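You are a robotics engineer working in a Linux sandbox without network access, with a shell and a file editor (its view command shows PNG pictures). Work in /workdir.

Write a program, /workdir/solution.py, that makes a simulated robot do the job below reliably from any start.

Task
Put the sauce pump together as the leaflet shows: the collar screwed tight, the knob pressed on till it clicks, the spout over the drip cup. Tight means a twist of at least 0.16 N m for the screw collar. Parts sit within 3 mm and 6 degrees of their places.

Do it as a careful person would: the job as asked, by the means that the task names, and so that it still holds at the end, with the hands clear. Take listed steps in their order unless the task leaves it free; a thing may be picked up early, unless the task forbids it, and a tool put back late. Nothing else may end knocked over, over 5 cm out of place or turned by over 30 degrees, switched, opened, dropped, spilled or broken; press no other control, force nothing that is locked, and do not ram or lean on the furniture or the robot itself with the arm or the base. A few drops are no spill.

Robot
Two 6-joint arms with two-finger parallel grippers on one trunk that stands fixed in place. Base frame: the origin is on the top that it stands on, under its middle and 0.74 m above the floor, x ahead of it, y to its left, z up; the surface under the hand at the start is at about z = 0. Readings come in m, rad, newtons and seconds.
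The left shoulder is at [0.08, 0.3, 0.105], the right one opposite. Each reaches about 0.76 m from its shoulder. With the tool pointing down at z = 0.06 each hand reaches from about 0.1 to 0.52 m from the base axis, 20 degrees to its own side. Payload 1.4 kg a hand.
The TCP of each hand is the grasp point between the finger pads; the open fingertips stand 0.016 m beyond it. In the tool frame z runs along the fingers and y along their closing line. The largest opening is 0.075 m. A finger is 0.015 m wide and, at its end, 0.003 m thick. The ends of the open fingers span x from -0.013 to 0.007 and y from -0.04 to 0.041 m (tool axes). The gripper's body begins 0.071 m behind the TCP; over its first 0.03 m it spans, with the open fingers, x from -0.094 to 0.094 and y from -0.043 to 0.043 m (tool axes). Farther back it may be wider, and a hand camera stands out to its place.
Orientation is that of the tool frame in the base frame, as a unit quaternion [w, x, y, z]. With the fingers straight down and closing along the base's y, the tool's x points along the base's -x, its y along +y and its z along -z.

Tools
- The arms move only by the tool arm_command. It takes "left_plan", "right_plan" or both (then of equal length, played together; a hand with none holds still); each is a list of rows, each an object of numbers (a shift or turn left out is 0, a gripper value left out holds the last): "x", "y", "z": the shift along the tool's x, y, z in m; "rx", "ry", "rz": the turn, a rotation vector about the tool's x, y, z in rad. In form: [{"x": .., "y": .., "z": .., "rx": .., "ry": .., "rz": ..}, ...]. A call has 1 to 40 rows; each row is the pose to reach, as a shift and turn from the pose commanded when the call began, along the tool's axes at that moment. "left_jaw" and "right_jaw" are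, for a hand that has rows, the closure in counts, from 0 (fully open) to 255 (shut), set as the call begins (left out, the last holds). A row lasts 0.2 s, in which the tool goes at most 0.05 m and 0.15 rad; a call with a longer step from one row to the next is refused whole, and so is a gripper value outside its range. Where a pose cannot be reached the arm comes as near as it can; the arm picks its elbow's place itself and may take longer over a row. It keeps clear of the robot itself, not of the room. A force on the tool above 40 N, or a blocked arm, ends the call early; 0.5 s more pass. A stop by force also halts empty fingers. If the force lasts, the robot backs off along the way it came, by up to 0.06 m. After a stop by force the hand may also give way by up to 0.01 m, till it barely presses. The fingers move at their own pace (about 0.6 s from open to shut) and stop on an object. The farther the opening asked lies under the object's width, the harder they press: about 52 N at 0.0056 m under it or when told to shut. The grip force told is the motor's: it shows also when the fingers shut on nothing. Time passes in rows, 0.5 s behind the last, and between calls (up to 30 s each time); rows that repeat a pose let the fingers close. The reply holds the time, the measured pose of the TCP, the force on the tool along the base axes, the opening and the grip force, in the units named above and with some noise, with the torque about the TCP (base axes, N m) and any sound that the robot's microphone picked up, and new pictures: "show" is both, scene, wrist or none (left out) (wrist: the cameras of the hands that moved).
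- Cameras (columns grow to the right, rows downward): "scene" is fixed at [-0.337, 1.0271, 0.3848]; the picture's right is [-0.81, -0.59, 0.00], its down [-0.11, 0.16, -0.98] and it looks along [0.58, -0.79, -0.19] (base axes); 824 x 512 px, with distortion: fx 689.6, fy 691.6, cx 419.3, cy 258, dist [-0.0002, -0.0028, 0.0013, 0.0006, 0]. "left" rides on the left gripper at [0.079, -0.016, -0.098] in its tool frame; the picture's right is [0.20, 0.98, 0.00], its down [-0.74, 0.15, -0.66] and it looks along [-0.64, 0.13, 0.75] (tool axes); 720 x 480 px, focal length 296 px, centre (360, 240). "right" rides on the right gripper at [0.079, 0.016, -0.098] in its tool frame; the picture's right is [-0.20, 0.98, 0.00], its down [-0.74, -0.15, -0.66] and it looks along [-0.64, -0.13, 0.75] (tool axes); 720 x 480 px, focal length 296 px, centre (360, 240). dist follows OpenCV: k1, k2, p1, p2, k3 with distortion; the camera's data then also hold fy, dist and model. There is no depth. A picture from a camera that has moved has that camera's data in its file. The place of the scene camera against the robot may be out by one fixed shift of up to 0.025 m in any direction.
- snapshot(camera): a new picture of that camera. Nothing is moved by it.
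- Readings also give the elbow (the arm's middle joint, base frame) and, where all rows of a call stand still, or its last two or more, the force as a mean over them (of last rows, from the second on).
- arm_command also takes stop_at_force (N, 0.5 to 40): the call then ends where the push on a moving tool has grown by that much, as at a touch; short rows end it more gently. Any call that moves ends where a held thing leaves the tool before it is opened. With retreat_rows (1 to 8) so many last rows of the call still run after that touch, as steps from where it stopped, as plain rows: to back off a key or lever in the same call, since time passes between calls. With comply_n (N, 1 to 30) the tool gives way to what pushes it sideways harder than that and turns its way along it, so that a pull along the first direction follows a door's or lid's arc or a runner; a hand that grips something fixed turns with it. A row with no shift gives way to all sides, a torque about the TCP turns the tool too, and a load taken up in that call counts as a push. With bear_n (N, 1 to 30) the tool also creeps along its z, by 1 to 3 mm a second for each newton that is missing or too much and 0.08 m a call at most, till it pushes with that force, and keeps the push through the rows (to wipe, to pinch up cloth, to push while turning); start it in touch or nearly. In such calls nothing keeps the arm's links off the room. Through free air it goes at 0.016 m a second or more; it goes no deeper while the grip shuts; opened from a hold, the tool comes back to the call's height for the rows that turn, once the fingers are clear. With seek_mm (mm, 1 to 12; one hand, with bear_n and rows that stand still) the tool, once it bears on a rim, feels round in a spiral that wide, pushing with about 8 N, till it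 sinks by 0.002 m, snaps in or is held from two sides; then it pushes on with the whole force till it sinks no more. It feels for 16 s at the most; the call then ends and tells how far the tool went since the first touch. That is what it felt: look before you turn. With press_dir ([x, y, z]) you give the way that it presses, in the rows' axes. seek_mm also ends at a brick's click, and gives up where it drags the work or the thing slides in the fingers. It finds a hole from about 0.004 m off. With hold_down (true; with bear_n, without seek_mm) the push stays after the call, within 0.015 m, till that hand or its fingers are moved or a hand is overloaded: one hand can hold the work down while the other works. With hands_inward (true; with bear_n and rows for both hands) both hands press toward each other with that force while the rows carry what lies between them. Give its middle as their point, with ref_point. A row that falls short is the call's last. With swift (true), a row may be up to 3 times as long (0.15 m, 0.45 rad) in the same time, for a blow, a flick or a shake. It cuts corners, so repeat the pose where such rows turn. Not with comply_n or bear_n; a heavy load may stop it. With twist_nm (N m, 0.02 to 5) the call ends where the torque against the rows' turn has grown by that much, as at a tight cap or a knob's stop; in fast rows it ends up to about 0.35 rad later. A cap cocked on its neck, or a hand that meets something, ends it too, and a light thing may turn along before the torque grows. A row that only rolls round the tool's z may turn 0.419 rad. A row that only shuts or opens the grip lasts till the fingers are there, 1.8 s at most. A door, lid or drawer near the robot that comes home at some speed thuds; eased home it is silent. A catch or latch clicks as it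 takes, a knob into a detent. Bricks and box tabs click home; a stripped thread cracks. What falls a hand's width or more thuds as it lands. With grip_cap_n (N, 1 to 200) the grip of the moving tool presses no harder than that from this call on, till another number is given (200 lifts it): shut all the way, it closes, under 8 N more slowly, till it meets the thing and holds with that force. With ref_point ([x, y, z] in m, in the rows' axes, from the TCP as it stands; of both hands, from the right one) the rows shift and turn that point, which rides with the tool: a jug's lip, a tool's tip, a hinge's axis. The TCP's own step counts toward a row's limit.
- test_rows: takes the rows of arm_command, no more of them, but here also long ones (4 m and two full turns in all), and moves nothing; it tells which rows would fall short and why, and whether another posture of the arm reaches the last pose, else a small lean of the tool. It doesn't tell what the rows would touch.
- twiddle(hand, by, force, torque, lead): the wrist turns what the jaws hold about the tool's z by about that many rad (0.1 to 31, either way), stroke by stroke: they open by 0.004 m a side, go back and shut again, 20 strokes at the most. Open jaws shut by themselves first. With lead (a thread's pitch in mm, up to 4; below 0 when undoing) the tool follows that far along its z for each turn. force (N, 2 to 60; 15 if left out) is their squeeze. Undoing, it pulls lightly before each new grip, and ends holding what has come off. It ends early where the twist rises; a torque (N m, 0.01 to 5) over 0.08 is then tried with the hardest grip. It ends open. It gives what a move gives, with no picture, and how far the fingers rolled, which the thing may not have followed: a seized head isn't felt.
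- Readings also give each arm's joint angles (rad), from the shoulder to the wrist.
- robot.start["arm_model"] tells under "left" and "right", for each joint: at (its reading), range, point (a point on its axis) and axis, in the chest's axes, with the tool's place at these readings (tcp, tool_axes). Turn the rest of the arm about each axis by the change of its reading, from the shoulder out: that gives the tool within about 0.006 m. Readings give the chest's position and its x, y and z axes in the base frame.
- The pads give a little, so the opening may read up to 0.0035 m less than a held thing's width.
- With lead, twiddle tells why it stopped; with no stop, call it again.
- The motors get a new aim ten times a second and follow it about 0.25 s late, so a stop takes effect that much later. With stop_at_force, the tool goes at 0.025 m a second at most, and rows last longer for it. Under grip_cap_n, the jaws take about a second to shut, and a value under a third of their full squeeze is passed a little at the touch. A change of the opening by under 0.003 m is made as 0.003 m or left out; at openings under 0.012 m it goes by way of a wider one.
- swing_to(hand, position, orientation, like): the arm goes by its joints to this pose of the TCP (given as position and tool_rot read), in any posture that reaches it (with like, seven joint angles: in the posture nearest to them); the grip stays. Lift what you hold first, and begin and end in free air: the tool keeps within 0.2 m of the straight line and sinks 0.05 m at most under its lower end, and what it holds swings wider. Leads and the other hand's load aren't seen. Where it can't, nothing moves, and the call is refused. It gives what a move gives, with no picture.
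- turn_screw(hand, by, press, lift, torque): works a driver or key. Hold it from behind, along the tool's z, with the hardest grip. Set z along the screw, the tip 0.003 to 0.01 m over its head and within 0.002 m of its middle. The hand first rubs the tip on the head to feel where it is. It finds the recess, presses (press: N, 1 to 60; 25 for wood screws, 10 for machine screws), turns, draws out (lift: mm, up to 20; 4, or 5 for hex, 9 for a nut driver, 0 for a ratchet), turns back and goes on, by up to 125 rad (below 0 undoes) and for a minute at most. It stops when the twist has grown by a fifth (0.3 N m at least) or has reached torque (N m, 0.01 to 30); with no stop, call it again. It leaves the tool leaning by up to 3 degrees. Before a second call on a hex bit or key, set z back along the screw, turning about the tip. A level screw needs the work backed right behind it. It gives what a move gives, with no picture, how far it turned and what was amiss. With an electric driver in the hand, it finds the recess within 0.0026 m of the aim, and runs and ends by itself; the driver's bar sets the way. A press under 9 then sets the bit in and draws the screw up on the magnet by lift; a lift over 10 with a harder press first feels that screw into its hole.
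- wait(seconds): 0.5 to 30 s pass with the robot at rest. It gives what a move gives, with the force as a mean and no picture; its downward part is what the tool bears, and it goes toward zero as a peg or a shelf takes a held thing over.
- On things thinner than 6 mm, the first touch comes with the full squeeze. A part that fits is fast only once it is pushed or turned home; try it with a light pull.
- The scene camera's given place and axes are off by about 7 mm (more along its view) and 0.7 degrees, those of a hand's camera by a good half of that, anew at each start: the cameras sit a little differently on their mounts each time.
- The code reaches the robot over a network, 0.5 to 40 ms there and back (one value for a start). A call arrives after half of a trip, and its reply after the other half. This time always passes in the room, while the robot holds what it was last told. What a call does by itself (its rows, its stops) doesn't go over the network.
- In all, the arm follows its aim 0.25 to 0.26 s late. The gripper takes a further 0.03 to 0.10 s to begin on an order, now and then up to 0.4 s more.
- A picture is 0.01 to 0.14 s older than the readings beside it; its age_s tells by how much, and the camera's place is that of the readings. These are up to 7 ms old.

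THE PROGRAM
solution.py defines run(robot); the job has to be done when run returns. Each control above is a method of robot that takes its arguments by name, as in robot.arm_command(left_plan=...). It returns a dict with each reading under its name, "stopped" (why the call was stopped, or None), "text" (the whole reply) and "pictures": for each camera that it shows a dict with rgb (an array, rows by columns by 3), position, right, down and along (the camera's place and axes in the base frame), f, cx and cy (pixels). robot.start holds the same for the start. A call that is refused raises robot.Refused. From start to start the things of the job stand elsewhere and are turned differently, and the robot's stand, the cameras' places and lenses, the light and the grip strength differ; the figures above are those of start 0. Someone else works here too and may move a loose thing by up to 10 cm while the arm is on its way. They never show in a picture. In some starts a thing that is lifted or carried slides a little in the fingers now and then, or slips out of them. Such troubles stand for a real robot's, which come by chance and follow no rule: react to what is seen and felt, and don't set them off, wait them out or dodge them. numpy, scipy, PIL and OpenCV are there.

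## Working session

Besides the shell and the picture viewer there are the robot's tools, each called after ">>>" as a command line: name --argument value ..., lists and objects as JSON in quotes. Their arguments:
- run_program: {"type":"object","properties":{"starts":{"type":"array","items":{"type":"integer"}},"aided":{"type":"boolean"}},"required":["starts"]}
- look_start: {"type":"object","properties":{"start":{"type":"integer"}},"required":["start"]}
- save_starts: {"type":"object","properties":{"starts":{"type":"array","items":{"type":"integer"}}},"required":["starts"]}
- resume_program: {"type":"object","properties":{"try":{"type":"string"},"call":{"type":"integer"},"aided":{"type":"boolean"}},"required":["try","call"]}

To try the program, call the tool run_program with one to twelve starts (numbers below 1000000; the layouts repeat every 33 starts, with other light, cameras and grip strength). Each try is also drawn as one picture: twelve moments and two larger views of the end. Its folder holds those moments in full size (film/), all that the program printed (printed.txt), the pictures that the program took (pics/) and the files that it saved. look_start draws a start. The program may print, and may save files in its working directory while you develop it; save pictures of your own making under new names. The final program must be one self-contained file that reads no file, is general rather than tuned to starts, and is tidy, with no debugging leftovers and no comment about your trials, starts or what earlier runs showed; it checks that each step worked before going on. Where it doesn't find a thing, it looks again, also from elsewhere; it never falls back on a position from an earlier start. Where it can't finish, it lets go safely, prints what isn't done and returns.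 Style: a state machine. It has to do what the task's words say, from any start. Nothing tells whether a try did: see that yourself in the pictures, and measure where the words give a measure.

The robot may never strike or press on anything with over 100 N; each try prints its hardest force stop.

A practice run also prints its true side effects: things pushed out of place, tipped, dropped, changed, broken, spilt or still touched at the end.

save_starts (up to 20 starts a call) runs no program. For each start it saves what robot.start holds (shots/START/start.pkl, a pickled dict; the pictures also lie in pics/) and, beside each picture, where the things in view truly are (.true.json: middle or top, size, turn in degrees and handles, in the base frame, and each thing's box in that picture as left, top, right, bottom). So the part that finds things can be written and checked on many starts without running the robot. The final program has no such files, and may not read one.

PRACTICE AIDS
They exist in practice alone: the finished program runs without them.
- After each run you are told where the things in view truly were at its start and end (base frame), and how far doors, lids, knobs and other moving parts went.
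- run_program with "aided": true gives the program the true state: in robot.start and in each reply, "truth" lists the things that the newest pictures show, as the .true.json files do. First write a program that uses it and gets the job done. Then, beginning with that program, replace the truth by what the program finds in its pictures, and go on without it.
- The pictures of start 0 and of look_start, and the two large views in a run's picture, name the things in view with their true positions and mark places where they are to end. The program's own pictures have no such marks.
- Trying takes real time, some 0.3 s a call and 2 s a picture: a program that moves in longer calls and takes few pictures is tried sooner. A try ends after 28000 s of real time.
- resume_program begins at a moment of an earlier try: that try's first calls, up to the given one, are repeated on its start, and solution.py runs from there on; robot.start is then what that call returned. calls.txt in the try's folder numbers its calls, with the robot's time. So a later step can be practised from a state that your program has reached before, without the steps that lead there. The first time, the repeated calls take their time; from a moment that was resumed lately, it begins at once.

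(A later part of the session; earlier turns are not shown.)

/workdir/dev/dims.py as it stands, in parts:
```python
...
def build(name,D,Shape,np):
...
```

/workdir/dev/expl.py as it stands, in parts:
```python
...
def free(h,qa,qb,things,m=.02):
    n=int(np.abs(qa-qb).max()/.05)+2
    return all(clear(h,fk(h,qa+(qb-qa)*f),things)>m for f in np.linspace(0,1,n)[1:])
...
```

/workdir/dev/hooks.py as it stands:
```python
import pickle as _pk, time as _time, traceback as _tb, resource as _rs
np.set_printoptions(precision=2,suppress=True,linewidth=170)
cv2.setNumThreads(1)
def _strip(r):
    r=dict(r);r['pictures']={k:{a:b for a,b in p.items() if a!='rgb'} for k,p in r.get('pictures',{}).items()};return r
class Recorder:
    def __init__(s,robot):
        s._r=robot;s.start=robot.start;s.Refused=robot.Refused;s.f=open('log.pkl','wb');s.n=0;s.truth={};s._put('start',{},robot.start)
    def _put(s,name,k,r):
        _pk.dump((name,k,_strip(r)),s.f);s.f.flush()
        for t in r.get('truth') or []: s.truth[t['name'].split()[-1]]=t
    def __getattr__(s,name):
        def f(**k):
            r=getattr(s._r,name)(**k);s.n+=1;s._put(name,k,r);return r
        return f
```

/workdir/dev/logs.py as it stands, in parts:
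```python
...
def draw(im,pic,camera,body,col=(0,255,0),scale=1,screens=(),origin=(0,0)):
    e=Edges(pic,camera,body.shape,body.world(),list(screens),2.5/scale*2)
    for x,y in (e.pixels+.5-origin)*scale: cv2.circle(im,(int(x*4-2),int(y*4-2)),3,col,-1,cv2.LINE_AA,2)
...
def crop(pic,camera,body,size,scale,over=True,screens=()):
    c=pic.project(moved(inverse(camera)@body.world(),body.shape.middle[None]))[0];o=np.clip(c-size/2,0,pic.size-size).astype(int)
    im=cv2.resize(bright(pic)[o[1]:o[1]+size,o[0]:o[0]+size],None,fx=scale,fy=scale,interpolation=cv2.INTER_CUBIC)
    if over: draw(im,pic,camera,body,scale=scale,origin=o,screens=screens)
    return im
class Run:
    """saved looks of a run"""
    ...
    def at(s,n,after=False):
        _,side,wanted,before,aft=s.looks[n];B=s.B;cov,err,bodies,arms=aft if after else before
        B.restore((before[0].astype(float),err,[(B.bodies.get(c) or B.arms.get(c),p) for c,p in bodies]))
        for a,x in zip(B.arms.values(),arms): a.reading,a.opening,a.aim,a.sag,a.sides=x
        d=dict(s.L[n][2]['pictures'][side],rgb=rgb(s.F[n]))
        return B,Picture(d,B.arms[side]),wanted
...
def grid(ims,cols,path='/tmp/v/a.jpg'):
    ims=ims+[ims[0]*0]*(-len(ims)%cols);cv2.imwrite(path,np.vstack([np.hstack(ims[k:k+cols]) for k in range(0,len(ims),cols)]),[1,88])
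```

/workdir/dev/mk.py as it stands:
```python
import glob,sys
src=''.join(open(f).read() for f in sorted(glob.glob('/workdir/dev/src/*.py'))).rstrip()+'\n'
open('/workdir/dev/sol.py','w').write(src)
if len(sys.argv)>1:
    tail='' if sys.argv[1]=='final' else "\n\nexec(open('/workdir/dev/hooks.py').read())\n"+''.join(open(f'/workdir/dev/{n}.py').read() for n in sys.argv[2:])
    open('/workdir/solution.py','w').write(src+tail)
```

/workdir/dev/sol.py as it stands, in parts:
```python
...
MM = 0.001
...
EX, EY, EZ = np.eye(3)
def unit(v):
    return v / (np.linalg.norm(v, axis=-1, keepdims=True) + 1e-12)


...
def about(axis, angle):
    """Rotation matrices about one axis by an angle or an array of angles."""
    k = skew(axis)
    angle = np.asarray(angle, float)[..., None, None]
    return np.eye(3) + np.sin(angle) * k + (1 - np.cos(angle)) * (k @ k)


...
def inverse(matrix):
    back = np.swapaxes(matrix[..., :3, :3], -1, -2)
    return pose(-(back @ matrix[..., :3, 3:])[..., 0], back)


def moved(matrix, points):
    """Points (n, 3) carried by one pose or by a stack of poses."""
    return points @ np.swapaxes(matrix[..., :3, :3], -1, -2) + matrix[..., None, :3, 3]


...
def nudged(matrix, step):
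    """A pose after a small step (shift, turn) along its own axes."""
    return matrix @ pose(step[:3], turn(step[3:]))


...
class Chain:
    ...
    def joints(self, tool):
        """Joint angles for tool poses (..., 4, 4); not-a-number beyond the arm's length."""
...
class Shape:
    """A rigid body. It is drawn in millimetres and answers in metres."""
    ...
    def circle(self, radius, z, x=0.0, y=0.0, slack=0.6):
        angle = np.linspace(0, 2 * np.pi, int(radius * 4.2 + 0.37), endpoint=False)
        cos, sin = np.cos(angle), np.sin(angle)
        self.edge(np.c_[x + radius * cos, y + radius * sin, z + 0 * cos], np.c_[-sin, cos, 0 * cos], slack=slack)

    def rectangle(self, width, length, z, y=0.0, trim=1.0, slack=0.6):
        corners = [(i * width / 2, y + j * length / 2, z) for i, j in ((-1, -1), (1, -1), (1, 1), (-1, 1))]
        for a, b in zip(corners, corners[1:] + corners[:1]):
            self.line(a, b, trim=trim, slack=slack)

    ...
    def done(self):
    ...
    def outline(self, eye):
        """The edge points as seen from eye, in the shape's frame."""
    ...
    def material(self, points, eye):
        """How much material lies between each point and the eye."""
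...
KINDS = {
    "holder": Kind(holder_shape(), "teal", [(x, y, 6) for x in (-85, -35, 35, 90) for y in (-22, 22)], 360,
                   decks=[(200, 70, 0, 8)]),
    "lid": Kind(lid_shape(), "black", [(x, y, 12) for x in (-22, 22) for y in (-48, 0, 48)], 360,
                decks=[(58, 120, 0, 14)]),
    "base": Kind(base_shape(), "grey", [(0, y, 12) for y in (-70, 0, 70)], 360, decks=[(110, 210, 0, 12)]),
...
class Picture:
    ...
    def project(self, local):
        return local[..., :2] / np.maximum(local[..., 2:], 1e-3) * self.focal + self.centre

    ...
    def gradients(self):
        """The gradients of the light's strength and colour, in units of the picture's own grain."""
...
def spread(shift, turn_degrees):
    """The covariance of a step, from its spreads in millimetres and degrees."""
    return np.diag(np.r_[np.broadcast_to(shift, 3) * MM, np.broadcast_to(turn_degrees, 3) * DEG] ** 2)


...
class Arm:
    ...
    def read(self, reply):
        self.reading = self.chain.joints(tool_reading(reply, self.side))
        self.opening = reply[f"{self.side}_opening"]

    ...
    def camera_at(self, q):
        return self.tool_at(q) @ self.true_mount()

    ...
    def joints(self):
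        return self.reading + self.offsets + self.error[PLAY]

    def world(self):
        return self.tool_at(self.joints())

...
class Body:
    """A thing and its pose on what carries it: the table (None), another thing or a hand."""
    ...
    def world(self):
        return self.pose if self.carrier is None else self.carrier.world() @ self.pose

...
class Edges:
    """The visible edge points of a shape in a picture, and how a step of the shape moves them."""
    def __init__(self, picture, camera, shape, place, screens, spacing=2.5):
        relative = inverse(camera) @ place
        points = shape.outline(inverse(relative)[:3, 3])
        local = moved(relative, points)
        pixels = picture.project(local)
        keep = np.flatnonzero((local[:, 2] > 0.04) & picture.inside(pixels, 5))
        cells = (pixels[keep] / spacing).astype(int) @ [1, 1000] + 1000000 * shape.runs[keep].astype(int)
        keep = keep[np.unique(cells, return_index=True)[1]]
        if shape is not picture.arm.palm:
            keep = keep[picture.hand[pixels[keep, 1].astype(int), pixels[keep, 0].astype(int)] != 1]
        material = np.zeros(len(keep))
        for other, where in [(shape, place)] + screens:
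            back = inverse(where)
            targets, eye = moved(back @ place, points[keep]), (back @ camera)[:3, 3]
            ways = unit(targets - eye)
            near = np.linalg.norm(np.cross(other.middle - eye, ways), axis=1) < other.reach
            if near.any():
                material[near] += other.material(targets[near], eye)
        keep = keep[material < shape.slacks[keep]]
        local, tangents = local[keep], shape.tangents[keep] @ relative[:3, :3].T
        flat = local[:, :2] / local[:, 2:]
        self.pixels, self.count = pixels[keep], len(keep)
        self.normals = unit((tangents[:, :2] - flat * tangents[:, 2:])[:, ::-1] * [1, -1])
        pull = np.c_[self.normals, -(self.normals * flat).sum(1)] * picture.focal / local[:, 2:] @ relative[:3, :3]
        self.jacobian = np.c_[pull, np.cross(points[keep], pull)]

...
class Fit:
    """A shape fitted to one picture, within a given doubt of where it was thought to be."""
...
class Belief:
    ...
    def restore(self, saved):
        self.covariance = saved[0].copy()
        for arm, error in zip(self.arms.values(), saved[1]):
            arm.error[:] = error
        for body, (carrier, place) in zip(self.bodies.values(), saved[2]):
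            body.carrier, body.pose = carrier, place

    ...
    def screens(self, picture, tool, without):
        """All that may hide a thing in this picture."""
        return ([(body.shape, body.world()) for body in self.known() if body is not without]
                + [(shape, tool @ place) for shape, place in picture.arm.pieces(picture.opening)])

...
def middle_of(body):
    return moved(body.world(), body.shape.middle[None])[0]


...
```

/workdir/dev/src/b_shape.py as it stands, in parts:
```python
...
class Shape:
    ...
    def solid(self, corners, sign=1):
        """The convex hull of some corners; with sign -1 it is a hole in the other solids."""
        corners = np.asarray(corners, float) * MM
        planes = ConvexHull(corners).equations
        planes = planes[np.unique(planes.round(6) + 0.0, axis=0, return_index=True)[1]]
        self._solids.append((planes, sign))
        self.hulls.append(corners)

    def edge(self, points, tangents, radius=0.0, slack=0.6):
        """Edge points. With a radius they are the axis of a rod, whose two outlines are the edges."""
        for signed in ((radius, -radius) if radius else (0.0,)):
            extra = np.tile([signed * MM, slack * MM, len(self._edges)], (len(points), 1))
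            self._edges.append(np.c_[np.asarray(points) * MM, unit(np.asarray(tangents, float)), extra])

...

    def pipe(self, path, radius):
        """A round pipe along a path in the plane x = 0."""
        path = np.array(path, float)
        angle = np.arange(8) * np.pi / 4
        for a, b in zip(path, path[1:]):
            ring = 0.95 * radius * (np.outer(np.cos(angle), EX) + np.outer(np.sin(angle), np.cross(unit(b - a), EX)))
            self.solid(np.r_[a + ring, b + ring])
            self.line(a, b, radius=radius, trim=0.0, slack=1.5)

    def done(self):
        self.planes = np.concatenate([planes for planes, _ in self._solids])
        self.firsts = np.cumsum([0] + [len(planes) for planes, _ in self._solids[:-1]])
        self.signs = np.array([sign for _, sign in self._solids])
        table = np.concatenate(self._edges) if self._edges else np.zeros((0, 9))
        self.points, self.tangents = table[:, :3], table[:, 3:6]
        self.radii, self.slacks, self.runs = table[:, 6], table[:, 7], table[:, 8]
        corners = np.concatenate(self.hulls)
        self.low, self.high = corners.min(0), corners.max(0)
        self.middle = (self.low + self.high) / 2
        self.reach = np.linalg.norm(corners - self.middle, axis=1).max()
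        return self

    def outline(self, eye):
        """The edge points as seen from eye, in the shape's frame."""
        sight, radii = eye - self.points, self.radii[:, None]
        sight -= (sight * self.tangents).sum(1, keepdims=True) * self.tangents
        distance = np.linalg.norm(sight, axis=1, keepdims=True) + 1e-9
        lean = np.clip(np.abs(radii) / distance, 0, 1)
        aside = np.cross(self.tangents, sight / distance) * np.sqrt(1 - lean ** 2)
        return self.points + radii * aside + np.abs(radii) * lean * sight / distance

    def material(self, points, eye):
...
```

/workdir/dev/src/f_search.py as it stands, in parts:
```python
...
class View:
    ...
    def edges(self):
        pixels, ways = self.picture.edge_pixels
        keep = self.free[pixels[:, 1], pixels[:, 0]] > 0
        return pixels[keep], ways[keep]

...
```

View /tmp/v/a.jpg

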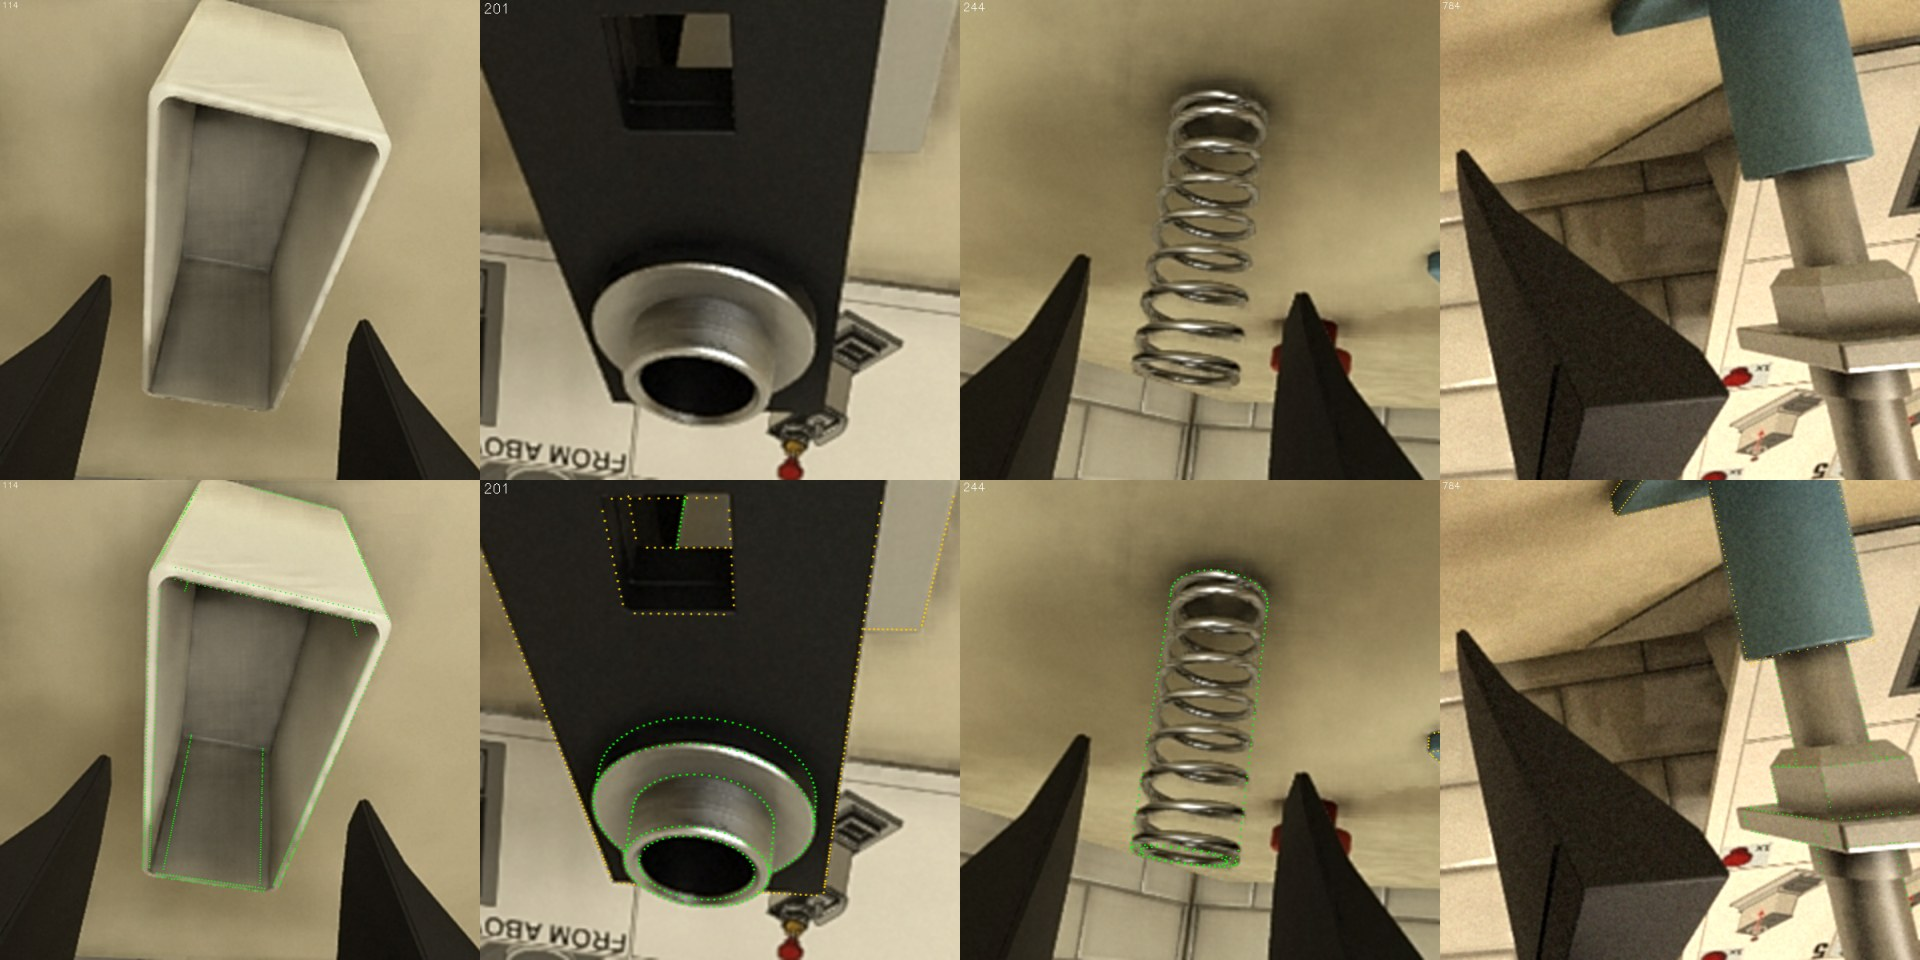

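```bash
cd /workdir/dev; cp -r src /workdir/dev/src_019; python - <<'E'
import re
s=open('src/b_shape.py').read()
old=s[s.index("    def edge(self"):s.index("    def pipe(self")]
new='''    def edge(self, points, tangents, radius=0.0, slack=0.6, facing=np.zeros(3)):
        """Edge points. With a radius they are the axis of a rod, whose two outlines are the edges.

        With facing, only that quarter of the rod is there: it is a rounded edge.
        """
        for signed in ((radius, -radius) if radius else (0.0,)):
            extra = np.tile([signed * MM, slack * MM, len(self._edges)], (len(points), 1))
            self._edges.append(np.c_[np.asarray(points) * MM, unit(np.asarray(tangents, float)),
                                     np.broadcast_to(unit(facing), (len(points), 3)), extra])

    def line(self, a, b, radius=0.0, trim=1.0, slack=0.6, facing=np.zeros(3)):
        a, b = np.array(a, float), np.array(b, float)
        length = np.linalg.norm(b - a)
        count = int(length / 1.5 + 0.37)
        if count:
            part = (trim + (np.arange(count) + 0.5) / count * (length - 2 * trim)) / length
            self.edge(a + part[:, None] * (b - a), np.tile(b - a, (count, 1)), radius, slack, facing)

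    def loop(self, width, length, z, x=0.0, y=0.0, corner=0.0, blunt=0.0, up=1, slack=0.6):
        """A level edge round a rectangle with round corners. It may be blunt, and then faces up or down."""
        middle, half = np.array([x, y, z - up * blunt]), np.array([width / 2 - corner, length / 2 - corner, 0])
        for quarter in range(4):
            out, on = about(EZ, quarter * np.pi / 2)[:, :2].T
            centre, reach, count = middle + half * (out + on), corner - blunt, int((corner - blunt) * 1.05 + 0.37)
            self.line(middle + half * (out - on) + reach * out, centre + reach * out, blunt, 0.0 if corner else 1.0, slack,
                      (out + up * EZ) * blunt)
            if count > 0:
                ways = about(EZ, (np.arange(count) + 0.5) / count * np.pi / 2) @ out
                self.edge(centre + reach * ways, np.cross(EZ, ways), blunt, slack, (ways + up * EZ) * blunt)

    def box(self, width, length, low, high, x=0.0, y=0.0, sign=1, corner=0.0, blunt=(0.0, 0.0), edges="low high side"):
        """An upright box or, with sign -1, a hole. Its upright edges and its two ends may be rounded."""
        half, corners = np.array([width / 2 - corner, length / 2 - corner, 0]), []
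        ways = about(EZ, np.arange(16) * np.pi / 8)[:, :, 0]
        for name, z, up, round_off in (("low", low, -1, blunt[0]), ("high", high, 1, blunt[1])):
            reach = corner if sign > 0 else corner / np.cos(np.pi / 16)
            rims = [reach * ways + (z - up * round_off) * EZ, (reach - round_off) * ways + z * EZ]
            corners += [rim + half * (i, j, 0) + (x, y, 0) for rim in rims for i in (-1, 1) for j in (-1, 1)]
            if name in edges:
                self.loop(width, length, z, x, y, corner, round_off, up)
        self.solid(np.concatenate(corners), sign)
        for way in np.array([(i, j, 0) for i in (-1, 1) for j in (-1, 1)]) if "side" in edges else ():
            foot = half * way + (x, y, 0)
            self.line(foot + (low + blunt[0]) * EZ, foot + (high - blunt[1]) * EZ, corner, 0.5, facing=way * corner)

    def cylinder(self, radius, low, high, x=0.0, y=0.0, **options):
        self.box(2 * radius, 2 * radius, low, high, x, y, corner=radius, **options)

'''
s=s.replace(old,new)
s=s.replace('''        planes = ConvexHull(corners).equations
        planes = planes[np.unique(planes.round(6) + 0.0, axis=0, return_index=True)[1]]
        self._solids.append((planes, sign))
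        self.hulls.append(corners)
''','''        hull = ConvexHull(corners)
        self._solids.append((hull.equations[np.unique(hull.equations.round(6) + 0.0, axis=0, return_index=True)[1]], sign))
        self.hulls.append(corners[hull.vertices])
''')
s=s.replace('''np.zeros((0, 9))
        self.points, self.tangents = table[:, :3], table[:, 3:6]
        self.radii, self.slacks, self.runs = table[:, 6], table[:, 7], table[:, 8]
''','''np.zeros((0, 12))
        self.points, self.tangents, self.facings = table[:, :3], table[:, 3:6], table[:, 6:9]
        self.radii, self.slacks, self.runs = table[:, 9:].T
''')
s=s.replace('''        """The edge points as seen from eye, in the shape's frame."""''','''        """The edge points as seen from eye, in the shape's frame, and which of them are there."""''')
s=s.replace('''        return self.points + radii * aside + np.abs(radii) * lean * sight / distance
''','''        normals = np.sign(radii) * aside + lean * sight / distance
        return self.points + np.abs(radii) * normals, ((normals - 0.707 * self.facings) * self.facings).sum(1) >= 0
''')
open('src/b_shape.py','w').write(s)
E
grep -n "outline(\|\.circle\|\.rectangle\|\.box(\|sign=-1" src/*.py | grep -v "^src/b_"; cat src/f_search.py
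```

```text
src/c_models.py:7:    shape.box(110, 210, 0, 12)
src/c_models.py:9:        shape.box(68, length + 8, 12, top, y)
src/c_models.py:10:        shape.box(62, length + 2, 12, top, y, sign=-1, edges="")
src/c_models.py:11:        shape.rectangle(64, length + 4, top, y)
src/c_models.py:12:        shape.rectangle(60, length, top - bevel, y, slack=2.5)
src/c_models.py:13:    shape.rectangle(60, 122, 12, 30)
src/c_models.py:19:    shape.box(width, length, 0, height, corner=4)
src/c_models.py:20:    shape.box(width - 2 * wall, length - 2 * wall, 3, height, sign=-1, corner=1.5, edges="high")
src/c_models.py:26:    shape.box(58, 120, 8, 14)
src/c_models.py:27:    shape.box(50, 112, 0, 8, edges="low side")
src/c_models.py:28:    shape.box(34.8, 34.8, 0, 14, 22, sign=-1, edges="low high")
src/c_models.py:29:    shape.box(17.7, 17.7, 0, 14, -34, sign=-1, edges="low high")
src/c_models.py:36:    shape.box(33, 33, 76, 86, edges="low side")
src/c_models.py:39:    shape.cylinder(12.4, 8, 104, sign=-1, edges="high")
src/c_models.py:55:    shape.cylinder(9.3, 0.7, 61.3, sign=-1, edges="low high")
src/c_models.py:70:    shape.cylinder(bore, 0, height, sign=-1, edges="high")
src/c_models.py:85:    shape.box(16, 16, 76, 86, edges="low side")
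src/c_models.py:86:    shape.box(26, 26, 86, 91.6)
src/c_models.py:90:    shape.circle(6, 111.5, y=-64.5)
src/c_models.py:96:    shape.box(200, 70, 0, 6.5)
src/e_belief.py:108:        points = shape.outline(inverse(relative)[:3, 3])
src/f_search.py:27:    weights = np.mean([shape.material(shape.outline(eye), eye) < shape.slacks for eye in eyes], axis=0)
src/f_search.py:28:    points, ways = moved(rest, shape.outline(eyes.mean(0))), shape.tangents @ rest[:3, :3].T
# ---------------------------------------------------------------------------
# Search: pictures vote, on level sheets over the table, for edges and colours.
# ---------------------------------------------------------------------------

CELL = 3 * MM
LEVEL = 4 * MM
BINS = 8
FARTHEST = 0.68
TRUNK = trunk_shape()


def direction_bin(ways):
    return np.rint(np.arctan2(ways[..., 1], ways[..., 0]) * (BINS / np.pi)).astype(int) % BINS


def resting_doubt(place, shift=4.0, yaw=4.0):
    """How well a thing that rests on a flat top is known, along its own axes."""
    back = np.kron(np.eye(2), place[:3, :3].T)
    return back @ spread([shift, shift, 0.3], [0.2, 0.2, yaw]) @ back.T


@functools.lru_cache(maxsize=None)
def template(kind, rest_number):
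    """The level edges of a thing at rest that show from above: points, directions and weights."""
    shape, rest = kind.shape, kind.rests[rest_number]
    eyes = moved(inverse(rest), np.array([(np.cos(a), np.sin(a), 1.3) for a in np.arange(8) * np.pi / 4 + 0.2]))
    weights = np.mean([shape.material(shape.outline(eye), eye) < shape.slacks for eye in eyes], axis=0)
    points, ways = moved(rest, shape.outline(eyes.mean(0))), shape.tangents @ rest[:3, :3].T
    keep = np.flatnonzero((np.abs(ways[:, 2]) < 0.2) & (weights > 0.3) & (points[:, 2] < 0.18))
    keep = keep[::len(keep) // 90 + 1]
    return points[keep], ways[keep], weights[keep] / weights[keep].sum()


class View:
    """A picture without the things that are known to be in it."""

    def __init__(self, picture, placed_shapes):
        self.picture, self.camera = picture, picture.camera()
        self.free = (picture.hand == 0).astype(np.uint8)
        self.blot(placed_shapes)

    def blot(self, placed_shapes):
        for shape, place in placed_shapes:
            if shape is KINDS["holder"].shape:
                mask = np.zeros_like(self.free)
                columns, rows = Edges(self.picture, self.camera, shape, place, []).pixels.astype(int).T
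                mask[rows, columns] = 1
            else:
                mask = self.picture.cover(self.camera, [(shape, place)])
            self.free[cv2.dilate(mask, np.ones((7, 7), np.uint8)) > 0] = 0

    def edges(self):
        pixels, ways = self.picture.edge_pixels
        keep = self.free[pixels[:, 1], pixels[:, 0]] > 0
        return pixels[keep], ways[keep]

    def showing(self, colour):
        if colour in ("printed", "wiry"):
            mask, (columns, rows) = np.zeros(self.free.shape, np.float32), self.edges()[0].T
            mask[rows, columns] = 1
            return np.uint8(100 * np.clip(cv2.GaussianBlur(mask, (0, 0), 4.5) * 7 - 0.5, 0, 1))
        return np.uint8(self.picture.colours == COLOURS.index(colour)) * 100

    def sees(self, points):
        """How large and how whole some points are in the picture."""
        local = moved(inverse(self.camera), points)
        pixels = self.picture.project(local)
        inside = (local[:, 2] > 0.05) & self.picture.inside(pixels)
        columns, rows = pixels[inside].astype(int).T
        return (self.picture.hand[rows, columns] == 0).sum() / len(points) / np.linalg.norm(local, axis=1).mean()


class Sheets:
    """A rectangle of the table, cut into cells."""

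    def __init__(self, views, low, high):
        self.views, self.low = views, np.array(low)
        self.size = tuple(int(count) for count in np.ceil((np.array(high) - low) / CELL))
        self.x, self.y = np.meshgrid(*(np.float32(low[k] + CELL * np.arange(self.size[k])) for k in (0, 1)))

    def homography(self, view, z):
        """From cells at height z to pixels."""
        lens = np.array([[view.picture.focal, 0, view.picture.centre[0]],
                         [0, view.picture.focal, view.picture.centre[1]], [0, 0, 1]])
        cells = np.array([[CELL, 0, self.low[0]], [0, CELL, self.low[1]], [0, 0, z], [0, 0, 1]])
        return lens @ inverse(view.camera)[:3] @ cells

    def warped(self, view, z, image):
        return cv2.warpPerspective(image, self.homography(view, z), self.size,
                                   flags=cv2.INTER_NEAREST | cv2.WARP_INVERSE_MAP)

    def seen(self, view, z):
        x, y, height = np.float32(view.camera[:3, 3] - z * EZ)
        ahead = np.float32(view.camera[:3, 2])
        near = (self.x - x) ** 2 + (self.y - y) ** 2 < min(FARTHEST ** 2 - height ** 2, (3 * max(height, 0)) ** 2)
        return self.warped(view, z, view.free) * (near & ((self.x - x) * ahead[0] + (self.y - y) * ahead[1]
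                                                          > height * ahead[2]))

    def colour_votes(self, z, images):
        votes, count = np.zeros((2, *self.x.shape), np.float32)
        for view, image in zip(self.views, images):
            seen = self.seen(view, z)
            votes += self.warped(view, z, image) * seen
            count += seen
        return votes / (count + 0.7) / 100

    def edge_votes(self, z):
        """For each direction, how much more often than by chance an edge runs through each cell."""
        votes, count = np.zeros((BINS, *self.x.shape), np.uint8), np.zeros(self.x.shape, np.float32)
        for view in self.views:
            seen, (pixels, ways) = self.seen(view, z), view.edges()
            count += seen
            back = np.linalg.inv(self.homography(view, z))
            here, onward = (np.c_[p, np.ones(len(p))] @ back.T for p in (pixels, pixels + ways))
            cells, ways = here[:, :2] / here[:, 2:], onward[:, :2] / onward[:, 2:] - here[:, :2] / here[:, 2:]
            keep = (here[:, 2] > 0) & ((cells >= 0) & (cells <= np.array(self.size) - 1)).all(1)
            (columns, rows), marks = np.rint(cells[keep]).astype(int).T, np.zeros_like(votes)
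            for aside in (-0.13, 0.13):
                marks[direction_bin(ways[keep] @ about(EZ, aside)[:2, :2]), rows, columns] = 1
            votes += cv2.dilate(marks.reshape(-1, self.size[0]), np.ones((3, 3), np.uint8)).reshape(votes.shape) * seen
        votes = votes / (count + np.float32(0.7))
        chance = cv2.blur(votes.mean(0), (9, 9))
        return np.array([cv2.GaussianBlur(sheet - chance, (0, 0), 0.8) for sheet in votes])

    def guesses(self, kind, rest_number, floor, count):
        """The most likely poses of a thing on a top of some height, with their scores."""
        rest = kind.rests[rest_number]
        (points, ways, weights), core = template(kind, rest_number), moved(rest, kind.core)
        period = kind.period if rest is STANDING else 2 * np.pi
        turns = about(EZ, np.linspace(0, period, int(period * kind.shape.reach / (2 * CELL)) + 1, endpoint=False)
                      ) if period else np.eye(3)[None]
        turns = turns[::len(turns) // 100 + 1]
        border = int(kind.shape.reach / CELL) + 25
        terms, images = [], [view.showing(kind.colour) for view in self.views]
        for level in np.unique(np.rint(points[:, 2] / LEVEL)):
            some = np.rint(points[:, 2] / LEVEL) == level
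            terms.append((self.edge_votes(floor + points[some, 2].mean()), points[some], ways[some], weights[some]))
        for z in np.unique(core[:, 2].round(4)):
            some, share = core[:, 2].round(4) == z, 0.25 if kind.colour in ("grey", "pale") else 0.8
            votes = cv2.GaussianBlur(self.colour_votes(floor + z, images), (0, 0), 1.2)
            if kind.colour == "wiry":
                _, labels, stats, _ = cv2.connectedComponentsWithStats(np.uint8(votes > 0.25))
                votes[(labels > 0) & (stats[labels, 2:4].max(2) * CELL > 5 * kind.shape.reach)] = -0.2
            terms.append((votes[None], core[some], core[some], np.full(some.sum(), share / len(core))))
        terms = [(np.pad(np.int8(votes * 100), ((0, 0), (border, border), (border, border))), *others)
                 for votes, *others in terms]
        best, best_turn = np.full(self.x.shape, -1, np.float32), np.zeros(self.x.shape, np.uint8)
        for number, rotation in enumerate(turns):
            score = np.zeros(self.x.shape, np.float32)
            for votes, spots, directions, shares in terms:
                cells = np.rint((spots @ rotation.T)[:, :2] / CELL).astype(int) + border
                for (i, j), k, share in zip(cells, direction_bin(directions @ rotation.T) % len(votes), shares):
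                    score += votes[k, j:j + self.size[1], i:i + self.size[0]] * np.float32(share / 100)
            best_turn[score > best] = number
            best = np.maximum(best, score)
        rows, columns = np.nonzero((best == cv2.dilate(best, np.ones((9, 9), np.uint8))) & (best > 0.1))
        order = np.argsort(-best[rows, columns])[:count]
        return [(best[j, i], pose((self.x[j, i], self.y[j, i], floor), turns[best_turn[j, i]]) @ rest)
                for j, i in zip(rows[order], columns[order])]


class Search:
    """Finds things in a set of pictures and tells the belief."""

    def __init__(self, belief, pictures):
        self.belief = belief
        known = [(body.shape, body.world()) for body in belief.known()]
        self.views = [View(picture, known) for picture in pictures]

    def floor_at(self, point):
        """The known thing whose flat top lies under a point, if any, and that top's height."""
        for body in self.belief.known():
            x, y, _ = moved(inverse(body.world()), point[None])[0]
            for width, length, middle, z in body.kind.decks:
                if abs(x) < width / 2 and abs(y - middle) < length / 2:
                    return body, body.world()[2, 3] + z
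        return None, 0.0

    def plausible(self, middle):
        """A thing is neither in the robot nor behind the leaflet."""
        leaflet = self.belief.bodies["leaflet"]
        behind = leaflet.known() and moved(inverse(leaflet.world()), middle)[0, 1] > 0.07
        feet = [np.linalg.norm((middle[0] - arm.chain.root)[:2]) for arm in self.belief.arms.values()]
        return not behind and TRUNK.distance(middle)[0] > 0 and min(feet) > 0.05

    def guesses(self, body, low, high):
        """Poses worth a closer look, each with its carrier and its doubt."""
        holder, found = self.belief.bodies["holder"], []
        if body.name == "spout" and holder.known():
            yield [(holder, upright(*SOCKET, yaw), spread([1.5, 1.5, 1], [2.5, 2.5, 9]))
                   for yaw in np.arange(0, 360, 18) * DEG]
        areas = [(None, 0.0, low, high)]
        for other in self.belief.known():
            if len(other.kind.decks) and body.shape.reach < 0.06:
                corners = moved(other.world(), other.shape.hulls[0])[:, :2]
                if (corners.max(0) > low).all() and (corners.min(0) < high).all():
                    areas.append((other, other.world()[2, 3] + other.kind.decks[0, 3],
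                                  corners.min(0) - 0.04, corners.max(0) + 0.04))
        for (under, floor, *corners), number in itertools.product(areas, range(len(body.kind.rests))):
            for score, place in Sheets(self.views, *corners).guesses(body.kind, number, floor, 8):
                middle = moved(place, body.shape.middle[None])
                if self.floor_at(middle[0])[0] is under and self.plausible(middle):
                    found.append((score, place))
        found = sorted(found, key=lambda each: -each[0])[:5]
        spins = np.arange(0, 90, 15) if body.name == "barrel" else np.array([0, 180] if len(body.kind.decks) else [0])
        yield [(None, place, resting_doubt(place)) for score, first in found if score > 0.6 * found[0][0]
               for place in first @ pose(rotation=about(EZ, spins * DEG))]

    def merit(self, body, views):
        """How well a thing fits the pictures that show it best; the belief learns from them."""
        points = moved(body.world(), body.shape.points[::len(body.shape.points) // 20])
        sights = np.array([view.sees(points) for view in self.views])
        chosen = [self.views[k] for k in np.argsort(-sights)[:views] if sights[k] > 0.4 * sights.max() > 0]
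        fits = [self.belief.review(view.picture, body) for view in chosen]
        return sum(fit.count * fit.quality for fit in fits) / (sum(fit.count for fit in fits) + 10)

    def find(self, body, middle, reach):
        """Whether the thing is found within some reach of a place on the table."""
        low, high = np.maximum(middle - reach, (-0.15, -0.85)), np.minimum(middle + reach, (0.8, 0.85))
        body.carrier = body.pose = None
        before = self.belief.saved()
        for guesses in self.guesses(body, low, high):
            for views, kept in ((2, 3), (6, 1)):
                merits = []
                for guess in guesses:
                    self.belief.put(body, *guess)
                    merits.append(self.merit(body, views))
                    self.belief.restore(before)
                order = np.argsort(merits)[::-1][:kept]
                guesses, merits = [guesses[k] for k in order], [merits[k] for k in order]
            if guesses and merits[0] > good_quality(body.name):
                self.belief.put(body, *guesses[0])
                self.merit(body, 8)
                for view in self.views:
                    view.camera = view.picture.camera()
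                    view.blot([(body.shape, body.world())])
                return True
        return False
```

```bash
cd /workdir/dev; python - <<'E'
s=open('src/b_shape.py').read()
s=s.replace('''        for way in np.array([(i, j, 0) for i in (-1, 1) for j in (-1, 1)]) if "side" in edges else ():
''','''        ways = np.array([(i, j, 0) for i in (-1, 1) for j in (-1, 1)] if half.any() else [(0, 0, 0)])
        for way in ways if "side" in edges else ():
''')
open('src/b_shape.py','w').write(s)
s=open('src/c_models.py').read()
s=s.replace('''        shape.box(68, length + 8, 12, top, y)
        shape.box(62, length + 2, 12, top, y, sign=-1, edges="")
        shape.rectangle(64, length + 4, top, y)
        shape.rectangle(60, length, top - bevel, y, slack=2.5)
    shape.rectangle(60, 122, 12, 30)
''','''        shape.box(68, length + 8, 12, top, y=y)
        shape.box(62, length + 2, 12, top, y=y, sign=-1, edges="")
        shape.loop(64, length + 4, top, y=y)
        shape.loop(60, length, top - bevel, y=y, slack=2.5)
    shape.loop(60, 122, 12, y=30)
''')
s=s.replace("0, 14, 22, sign","0, 14, y=22, sign").replace("0, 14, -34, sign","0, 14, y=-34, sign")
s=s.replace("shape.circle(6, 111.5, y=-64.5)","shape.loop(12, 12, 111.5, y=-64.5, corner=6)")
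open('src/c_models.py','w').write(s)
s=open('src/e_belief.py').read()
s=s.replace("points = shape.outline(inverse(relative)[:3, 3])","points, there = shape.outline(inverse(relative)[:3, 3])")
s=s.replace("keep = np.flatnonzero((local[:, 2] > 0.04) &","keep = np.flatnonzero(there & (local[:, 2] > 0.04) &")
open('src/e_belief.py','w').write(s)
s=open('src/f_search.py').read()
s=s.replace('''    weights = np.mean([shape.material(shape.outline(eye), eye) < shape.slacks for eye in eyes], axis=0)
    points, ways = moved(rest, shape.outline(eyes.mean(0))), shape.tangents @ rest[:3, :3].T
    keep = np.flatnonzero((np.abs(ways[:, 2]) < 0.2) & (weights > 0.3) & (points[:, 2] < 0.18))
''','''    weights = np.mean([there & (shape.material(points, eye) < shape.slacks)
                       for eye in eyes for points, there in [shape.outline(eye)]], axis=0)
    points, ways = moved(rest, shape.outline(eyes.mean(0))[0]), shape.tangents @ rest[:3, :3].T
    keep = np.flatnonzero((np.abs(ways[:, 2]) < 0.2) & (weights > 0.2) & (points[:, 2] < 0.18))
''')
open('src/f_search.py','w').write(s)
E
python mk.py; cat > refit.py <<'E'
from logs import *
import sol
def collect(name,runs,most=24,far=.2):
    out=[]
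    for run in runs:
        R=Run(run)
        for n in sorted(R.looks):
            if run.endswith('14') and n>300: break
            B=R.B;_,side,wanted,before,aft=R.looks[n]
            k=list(B.bodies).index(name)
            if aft[2][k][1] is None: continue
            cov,err,bodies,arms=aft
            B.restore((before[0].astype(float),err,[(B.bodies.get(c) or B.arms.get(c),p) for c,p in bodies]))
            for a,x in zip(B.arms.values(),arms): a.reading,a.opening,a.aim,a.sag,a.sides=x
            arm=B.arms[side];cam=arm.camera_at(arm.joints());b=B.bodies[name]
            d=np.linalg.norm(middle_of(b)-cam[:3,3])
            if d>far: continue
            B,pic,w=R.at(n,True);scr=B.screens(pic,arm.world(),b)
            e=Edges(pic,cam,b.shape,b.world(),scr)
            if e.count<40: continue
            held=b.carrier is arm
            out.append((e.count/d*(.5 if held else 1)*np.random.uniform(.6,1),run,n,pic,cam,b.world().copy(),scr))
    out.sort(key=lambda x:-x[0]);out=out[:most]
    for x in out:
        pic=x[3];g=pic.gradients();g=tuple(a.astype(np.float16) for a in g);pic.g=g;pic.hand
    return out
class P2:
    pass
def evaluate(shape,data,update=False,doubt=spread(.8,.8)):
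    q=[]
    for k,(w,run,n,pic,cam,place,scr) in enumerate(data):
        f=Fit(pic,cam,shape,place,scr,doubt);q.append(f.quality)
        if update: data[k]=(w,run,n,pic,cam,nudged(place,f.step),scr)
    return np.array(q)
def tune(build,p,free,data,rounds=3):
    for x in data:
        pic=x[3];g=tuple(a.astype(np.float32) for a in pic.g);pic.gradients=(lambda g=g:g);del pic.g
    evaluate(build(**p),data,True,spread(2,2));print('start',evaluate(build(**p),data,True).mean())
    for r in range(rounds):
        for k,st in free.items():
            st=st*(1,.6,.4,.3)[r];xs=np.array([-2,-1,0,1,2])*st;xs=xs[p[k]+xs>=0];ys=[evaluate(build(**{**p,k:p[k]+x}),data).mean() for x in xs]
            c=np.polyfit(xs,ys,2);x=np.clip(-c[1]/2/c[0],xs[0],xs[-1]) if c[0]<0 else xs[np.argmax(ys)]
            p[k]=round(float(p[k]+x),2);evaluate(build(**p),data,True)
        print(r,p,evaluate(build(**p),data).mean().round(3),flush=True)
    return p
def sheet(shape,data,size=240,gain=1.,gamma=1.,count=8):
    ims=[]
    for w,run,n,pic,cam,place,scr in data[:count]:
        b=Body('x',shape);b.pose=place;im=crop(pic,cam,b,size,2,False);im=np.uint8(255*np.clip(im/255*gain,0,1)**gamma)
        c=pic.project(moved(inverse(cam)@place,shape.middle[None]))[0];o=np.clip(c-size/2,0,pic.size-size).astype(int)
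        draw(im,pic,cam,b,(0,255,0),2,scr,o);ims.append(im)
    grid(ims,4)
RUNS=['019_start3','019_start10','019_start14']
E
cat > x.py <<'E'
from refit import *
def cup(w,l,h,corner,low,high,wall,inner,hi):
    s=Shape();s.box(w,l,0,h,corner=corner,blunt=(low,high));s.box(w-2*wall,l-2*wall,3,h,sign=-1,corner=inner,edges="")
    s.loop(w-2*wall,l-2*wall,h-hi,corner=inner,slack=1.5);return s.done()
data=collect('cup',RUNS,20)
p=tune(cup,dict(w=58,l=50,h=20,corner=5.5,low=2,high=1.2,wall=2.5,inner=3,hi=.3),dict(l=.3,h=.3,corner=.7,low=.6,high=.4,wall=.3,inner=.7,hi=.3),data)
print(evaluate(KINDS['cup'].shape,data).mean());sheet(cup(**p),data,220,1.5,.55)
E
time OMP_NUM_THREADS=1 python x.py
```

```text
start 0.36769290070738514
0 {'w': 58, 'l': 49.4, 'h': 19.4, 'corner': 5.32, 'low': 2.6, 'high': 0.72, 'wall': 1.94, 'inner': 4.4, 'hi': 0.9} 0.419
1 {'w': 58, 'l': 49.76, 'h': 19.17, 'corner': 5.56, 'low': 2.73, 'high': 0.84, 'wall': 1.73, 'inner': 5.24, 'hi': 0.94} 0.426
2 {'w': 58, 'l': 49.52, 'h': 19.26, 'corner': 5.59, 'low': 2.48, 'high': 0.52, 'wall': 1.56, 'inner': 5.1, 'hi': 0.94} 0.43
0.3156957044461065
real	0m48.060s
user	0m47.408s
sys	0m0.182s
```

View /tmp/v/a.jpg

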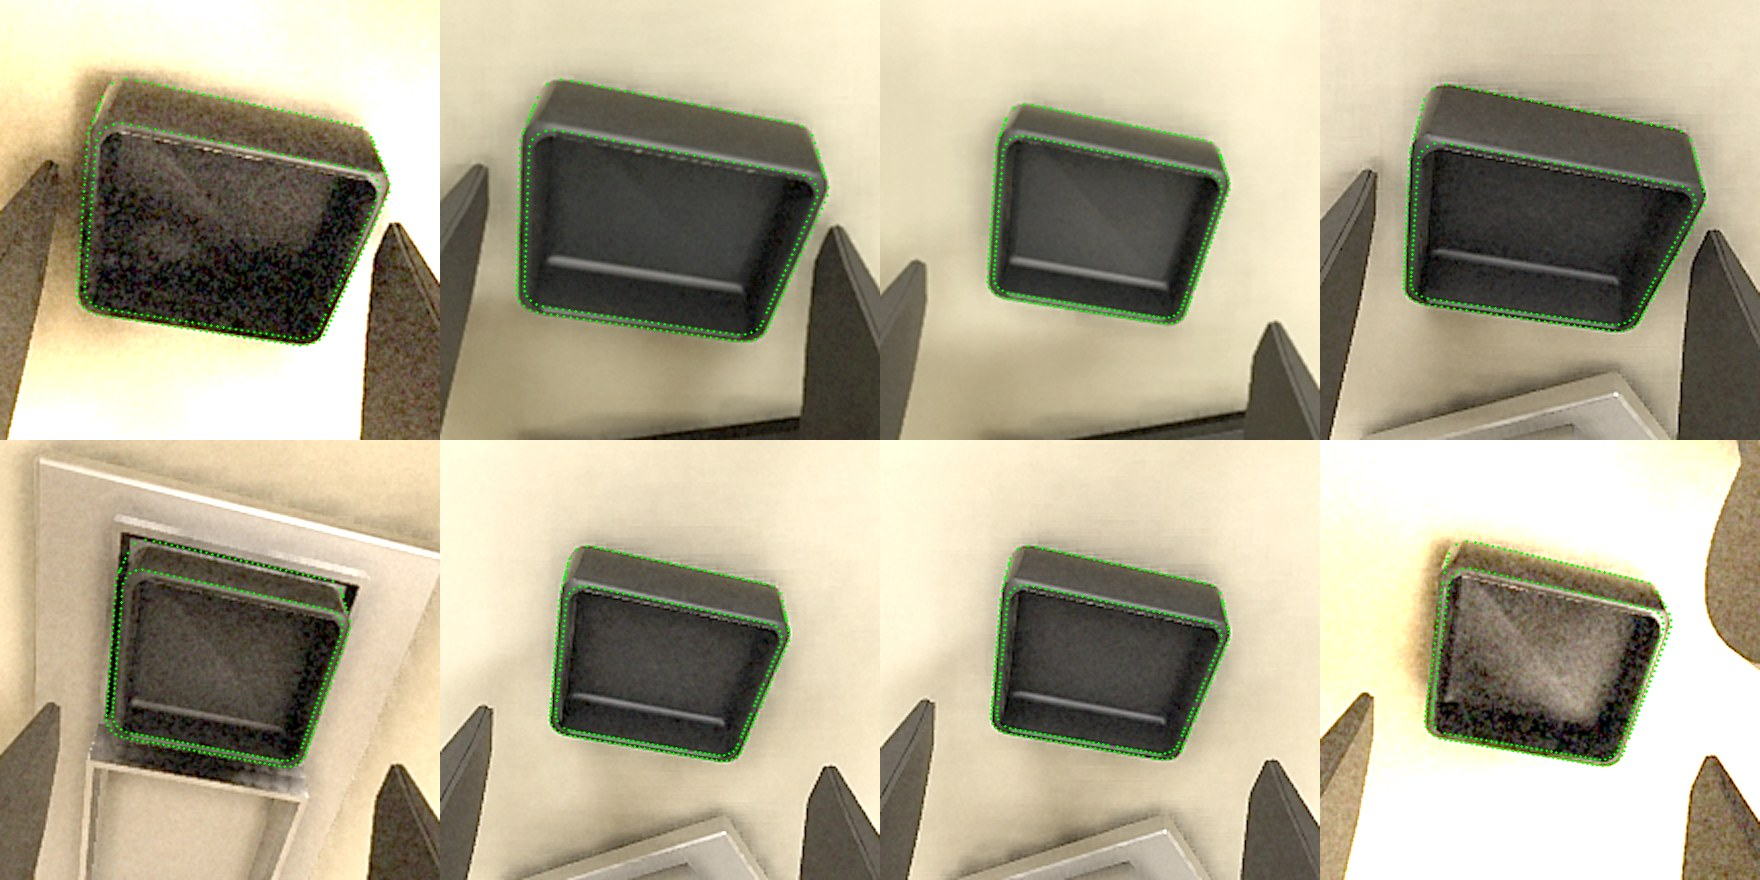

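```bash
cd /workdir/dev; python - <<'E'
s=open('src/b_shape.py').read()
old=s[s.index("    def loop(self"):s.index("    def cylinder(self")]
new='''    def loop(self, width, length, z, x=0.0, y=0.0, corner=0.0, blunt=0.0, up=1, sign=1, slack=0.6):
        """A level edge round a rectangle with round corners. It may be blunt, and then faces up or down."""
        middle, half = np.array([x, y, z - up * blunt]), np.array([width / 2 - corner, length / 2 - corner, 0])
        reach = corner - sign * blunt
        count = int(reach * 1.05 + 0.37)
        for quarter in range(4):
            out, on = about(EZ, quarter * np.pi / 2)[:, :2].T
            self.line(middle + half * (out - on) + reach * out, middle + half * (out + on) + reach * out, blunt,
                      0.0 if corner else 1.0, slack, (sign * out + up * EZ) * blunt)
            if count > 0:
                ways = about(EZ, (np.arange(count) + 0.5) / count * np.pi / 2) @ out
                self.edge(middle + half * (out + on) + reach * ways, np.cross(EZ, ways), blunt, slack,
                          (sign * ways + up * EZ) * blunt)

    def box(self, width, length, low, high, x=0.0, y=0.0, sign=1, corner=0.0, blunt=(0.0, 0.0), edges="low high side"):
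        """An upright box or, with sign -1, a hole. Its upright edges and its two ends may be rounded."""
        half, corners = np.array([width / 2 - corner, length / 2 - corner, 0]), []
        ways = about(EZ, np.arange(16) * np.pi / 8)[:, :, 0]
        for name, z, up, round_off in (("low", low, -1, blunt[0]), ("high", high, 1, blunt[1])):
            rims = [corner * ways + (z - up * round_off) * EZ, (corner - round_off) * ways + z * EZ] if sign > 0 else [
                1.02 * corner * ways + z * EZ]
            corners += [rim + half * (i, j, 0) + (x, y, 0) for rim in rims for i in (-1, 1) for j in (-1, 1)]
            if name in edges:
                self.loop(width, length, z, x, y, corner, round_off, up, sign, 0.6 + round_off * (sign < 0))
        self.solid(np.concatenate(corners), sign)
        ways = np.array([(i, j, 0) for i in (-1, 1) for j in (-1, 1)] if half.any() else [(0, 0, 0)])
        for way in ways if "side" in edges else ():
            foot = half * way + (x, y, 0)
            self.line(foot + (low + blunt[0]) * EZ, foot + (high - blunt[1]) * EZ, corner, 0.5, facing=way * corner)

'''
open('src/b_shape.py','w').write(s.replace(old,new))
E
python mk.py; cat > x.py <<'E'
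from refit import *
def tub(w,l,h,corner,low,high,wall,inner,hi):
    s=Shape();s.box(w,l,0,h,corner=corner,blunt=(low,high));s.box(w-2*wall,l-2*wall,3,h,sign=-1,corner=inner,blunt=(0,hi),edges="high")
    return s.done()
def knob(r,neck,a,b,low,high,top,tr,nl):
    s=Shape();s.cylinder(neck,0,a,blunt=(nl,0),edges="low side");s.cylinder(r,a,b,blunt=(low,high));s.cylinder(tr,b,top,blunt=(0,min(2,top-b)),edges="high")
    return s.done()
w=sys.argv[1]
if w=='a':
    data=collect('cup',RUNS,20)
    p=tune(tub,dict(w=58,l=49.8,h=19.6,corner=5.5,low=2.5,high=1.,wall=2.5,inner=3.5,hi=.8),dict(l=.3,h=.3,corner=.7,low=.6,high=.3,wall=.3,inner=.7),data)
    print(evaluate(KINDS['cup'].shape,data).mean())
    data=collect('jar',RUNS,20,.26)
    for hb,ib in ((0,0),(1,0),(1,.8)):
        print(hb,ib)
        p=tune(tub,dict(w=58,l=120,h=100,corner=4.5,low=1,high=hb,wall=2.5,inner=2.5,hi=ib),dict(l=.3,corner=.7,wall=.3,inner=.7),data,1) if hb==0 else None
        print(evaluate(tub(w=58,l=120,h=100,corner=4.5,low=1,high=hb,wall=2.5,inner=2.5,hi=ib),data).mean())
    print(evaluate(KINDS['jar'].shape,data).mean())
else:
    data=collect('knob',RUNS,16,.3)
    p=tune(knob,dict(r=19.8,neck=12,a=14,b=26,low=2,high=3,top=28,tr=10,nl=.5),dict(neck=.3,a=.5,b=.7,low=.6,high=.8,top=.5,tr=1.5,r=.2),data)
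    print(evaluate(KINDS['knob'].shape,data).mean(),[(x[1],x[2]) for x in data]);sheet(knob(**p),data,160,1.2,.8)
E
export OMP_NUM_THREADS=1; python x.py a > /tmp/a.txt 2>&1 & python x.py b; wait; cat /tmp/a.txt
```

```text
start 0.4524767596043875
0 {'r': 19.73, 'neck': 11.97, 'a': 14.23, 'b': 25.76, 'low': 2.09, 'high': 3.27, 'top': 27.5, 'tr': 13.0, 'nl': 0.5} 0.493
1 {'r': 19.76, 'neck': 11.91, 'a': 14.2, 'b': 25.9, 'low': 2.1, 'high': 4.22, 'top': 27.24, 'tr': 14.8, 'nl': 0.5} 0.519
2 {'r': 19.76, 'neck': 11.9, 'a': 14.06, 'b': 26.36, 'low': 2.21, 'high': 4.43, 'top': 27.25, 'tr': 14.61, 'nl': 0.5} 0.515
0.3833748532390988 [('019_start3', 782), ('019_start3', 788), ('019_start3', 784), ('019_start3', 786), ('019_start3', 799), ('019_start3', 791), ('019_start3', 796), ('019_start10', 94)]
start 0.5742567371228406
0 {'w': 58, 'l': 49.24, 'h': 19.39, 'corner': 5.49, 'low': 2.66, 'high': 0.93, 'wall': 1.9, 'inner': 3.04, 'hi': 0.8} 0.606
1 {'w': 58, 'l': 49.43, 'h': 19.37, 'corner': 5.56, 'low': 2.72, 'high': 0.81, 'wall': 1.75, 'inner': 3.04, 'hi': 0.8} 0.609
2 {'w': 58, 'l': 49.48, 'h': 19.45, 'corner': 5.56, 'low': 2.77, 'high': 0.65, 'wall': 1.64, 'inner': 3.29, 'hi': 0.8} 0.612
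0.31227662839065473
0 0
start 0.49901192145958595
0 {'w': 58, 'l': 119.4, 'h': 100, 'corner': 4.02, 'low': 1, 'high': 0, 'wall': 2.49, 'inner': 2.77, 'hi': 0} 0.516
0.4991960795713301
1 0
0.5388107044059541
1 0.8
0.5983129597021339
0.5104783105742984
```

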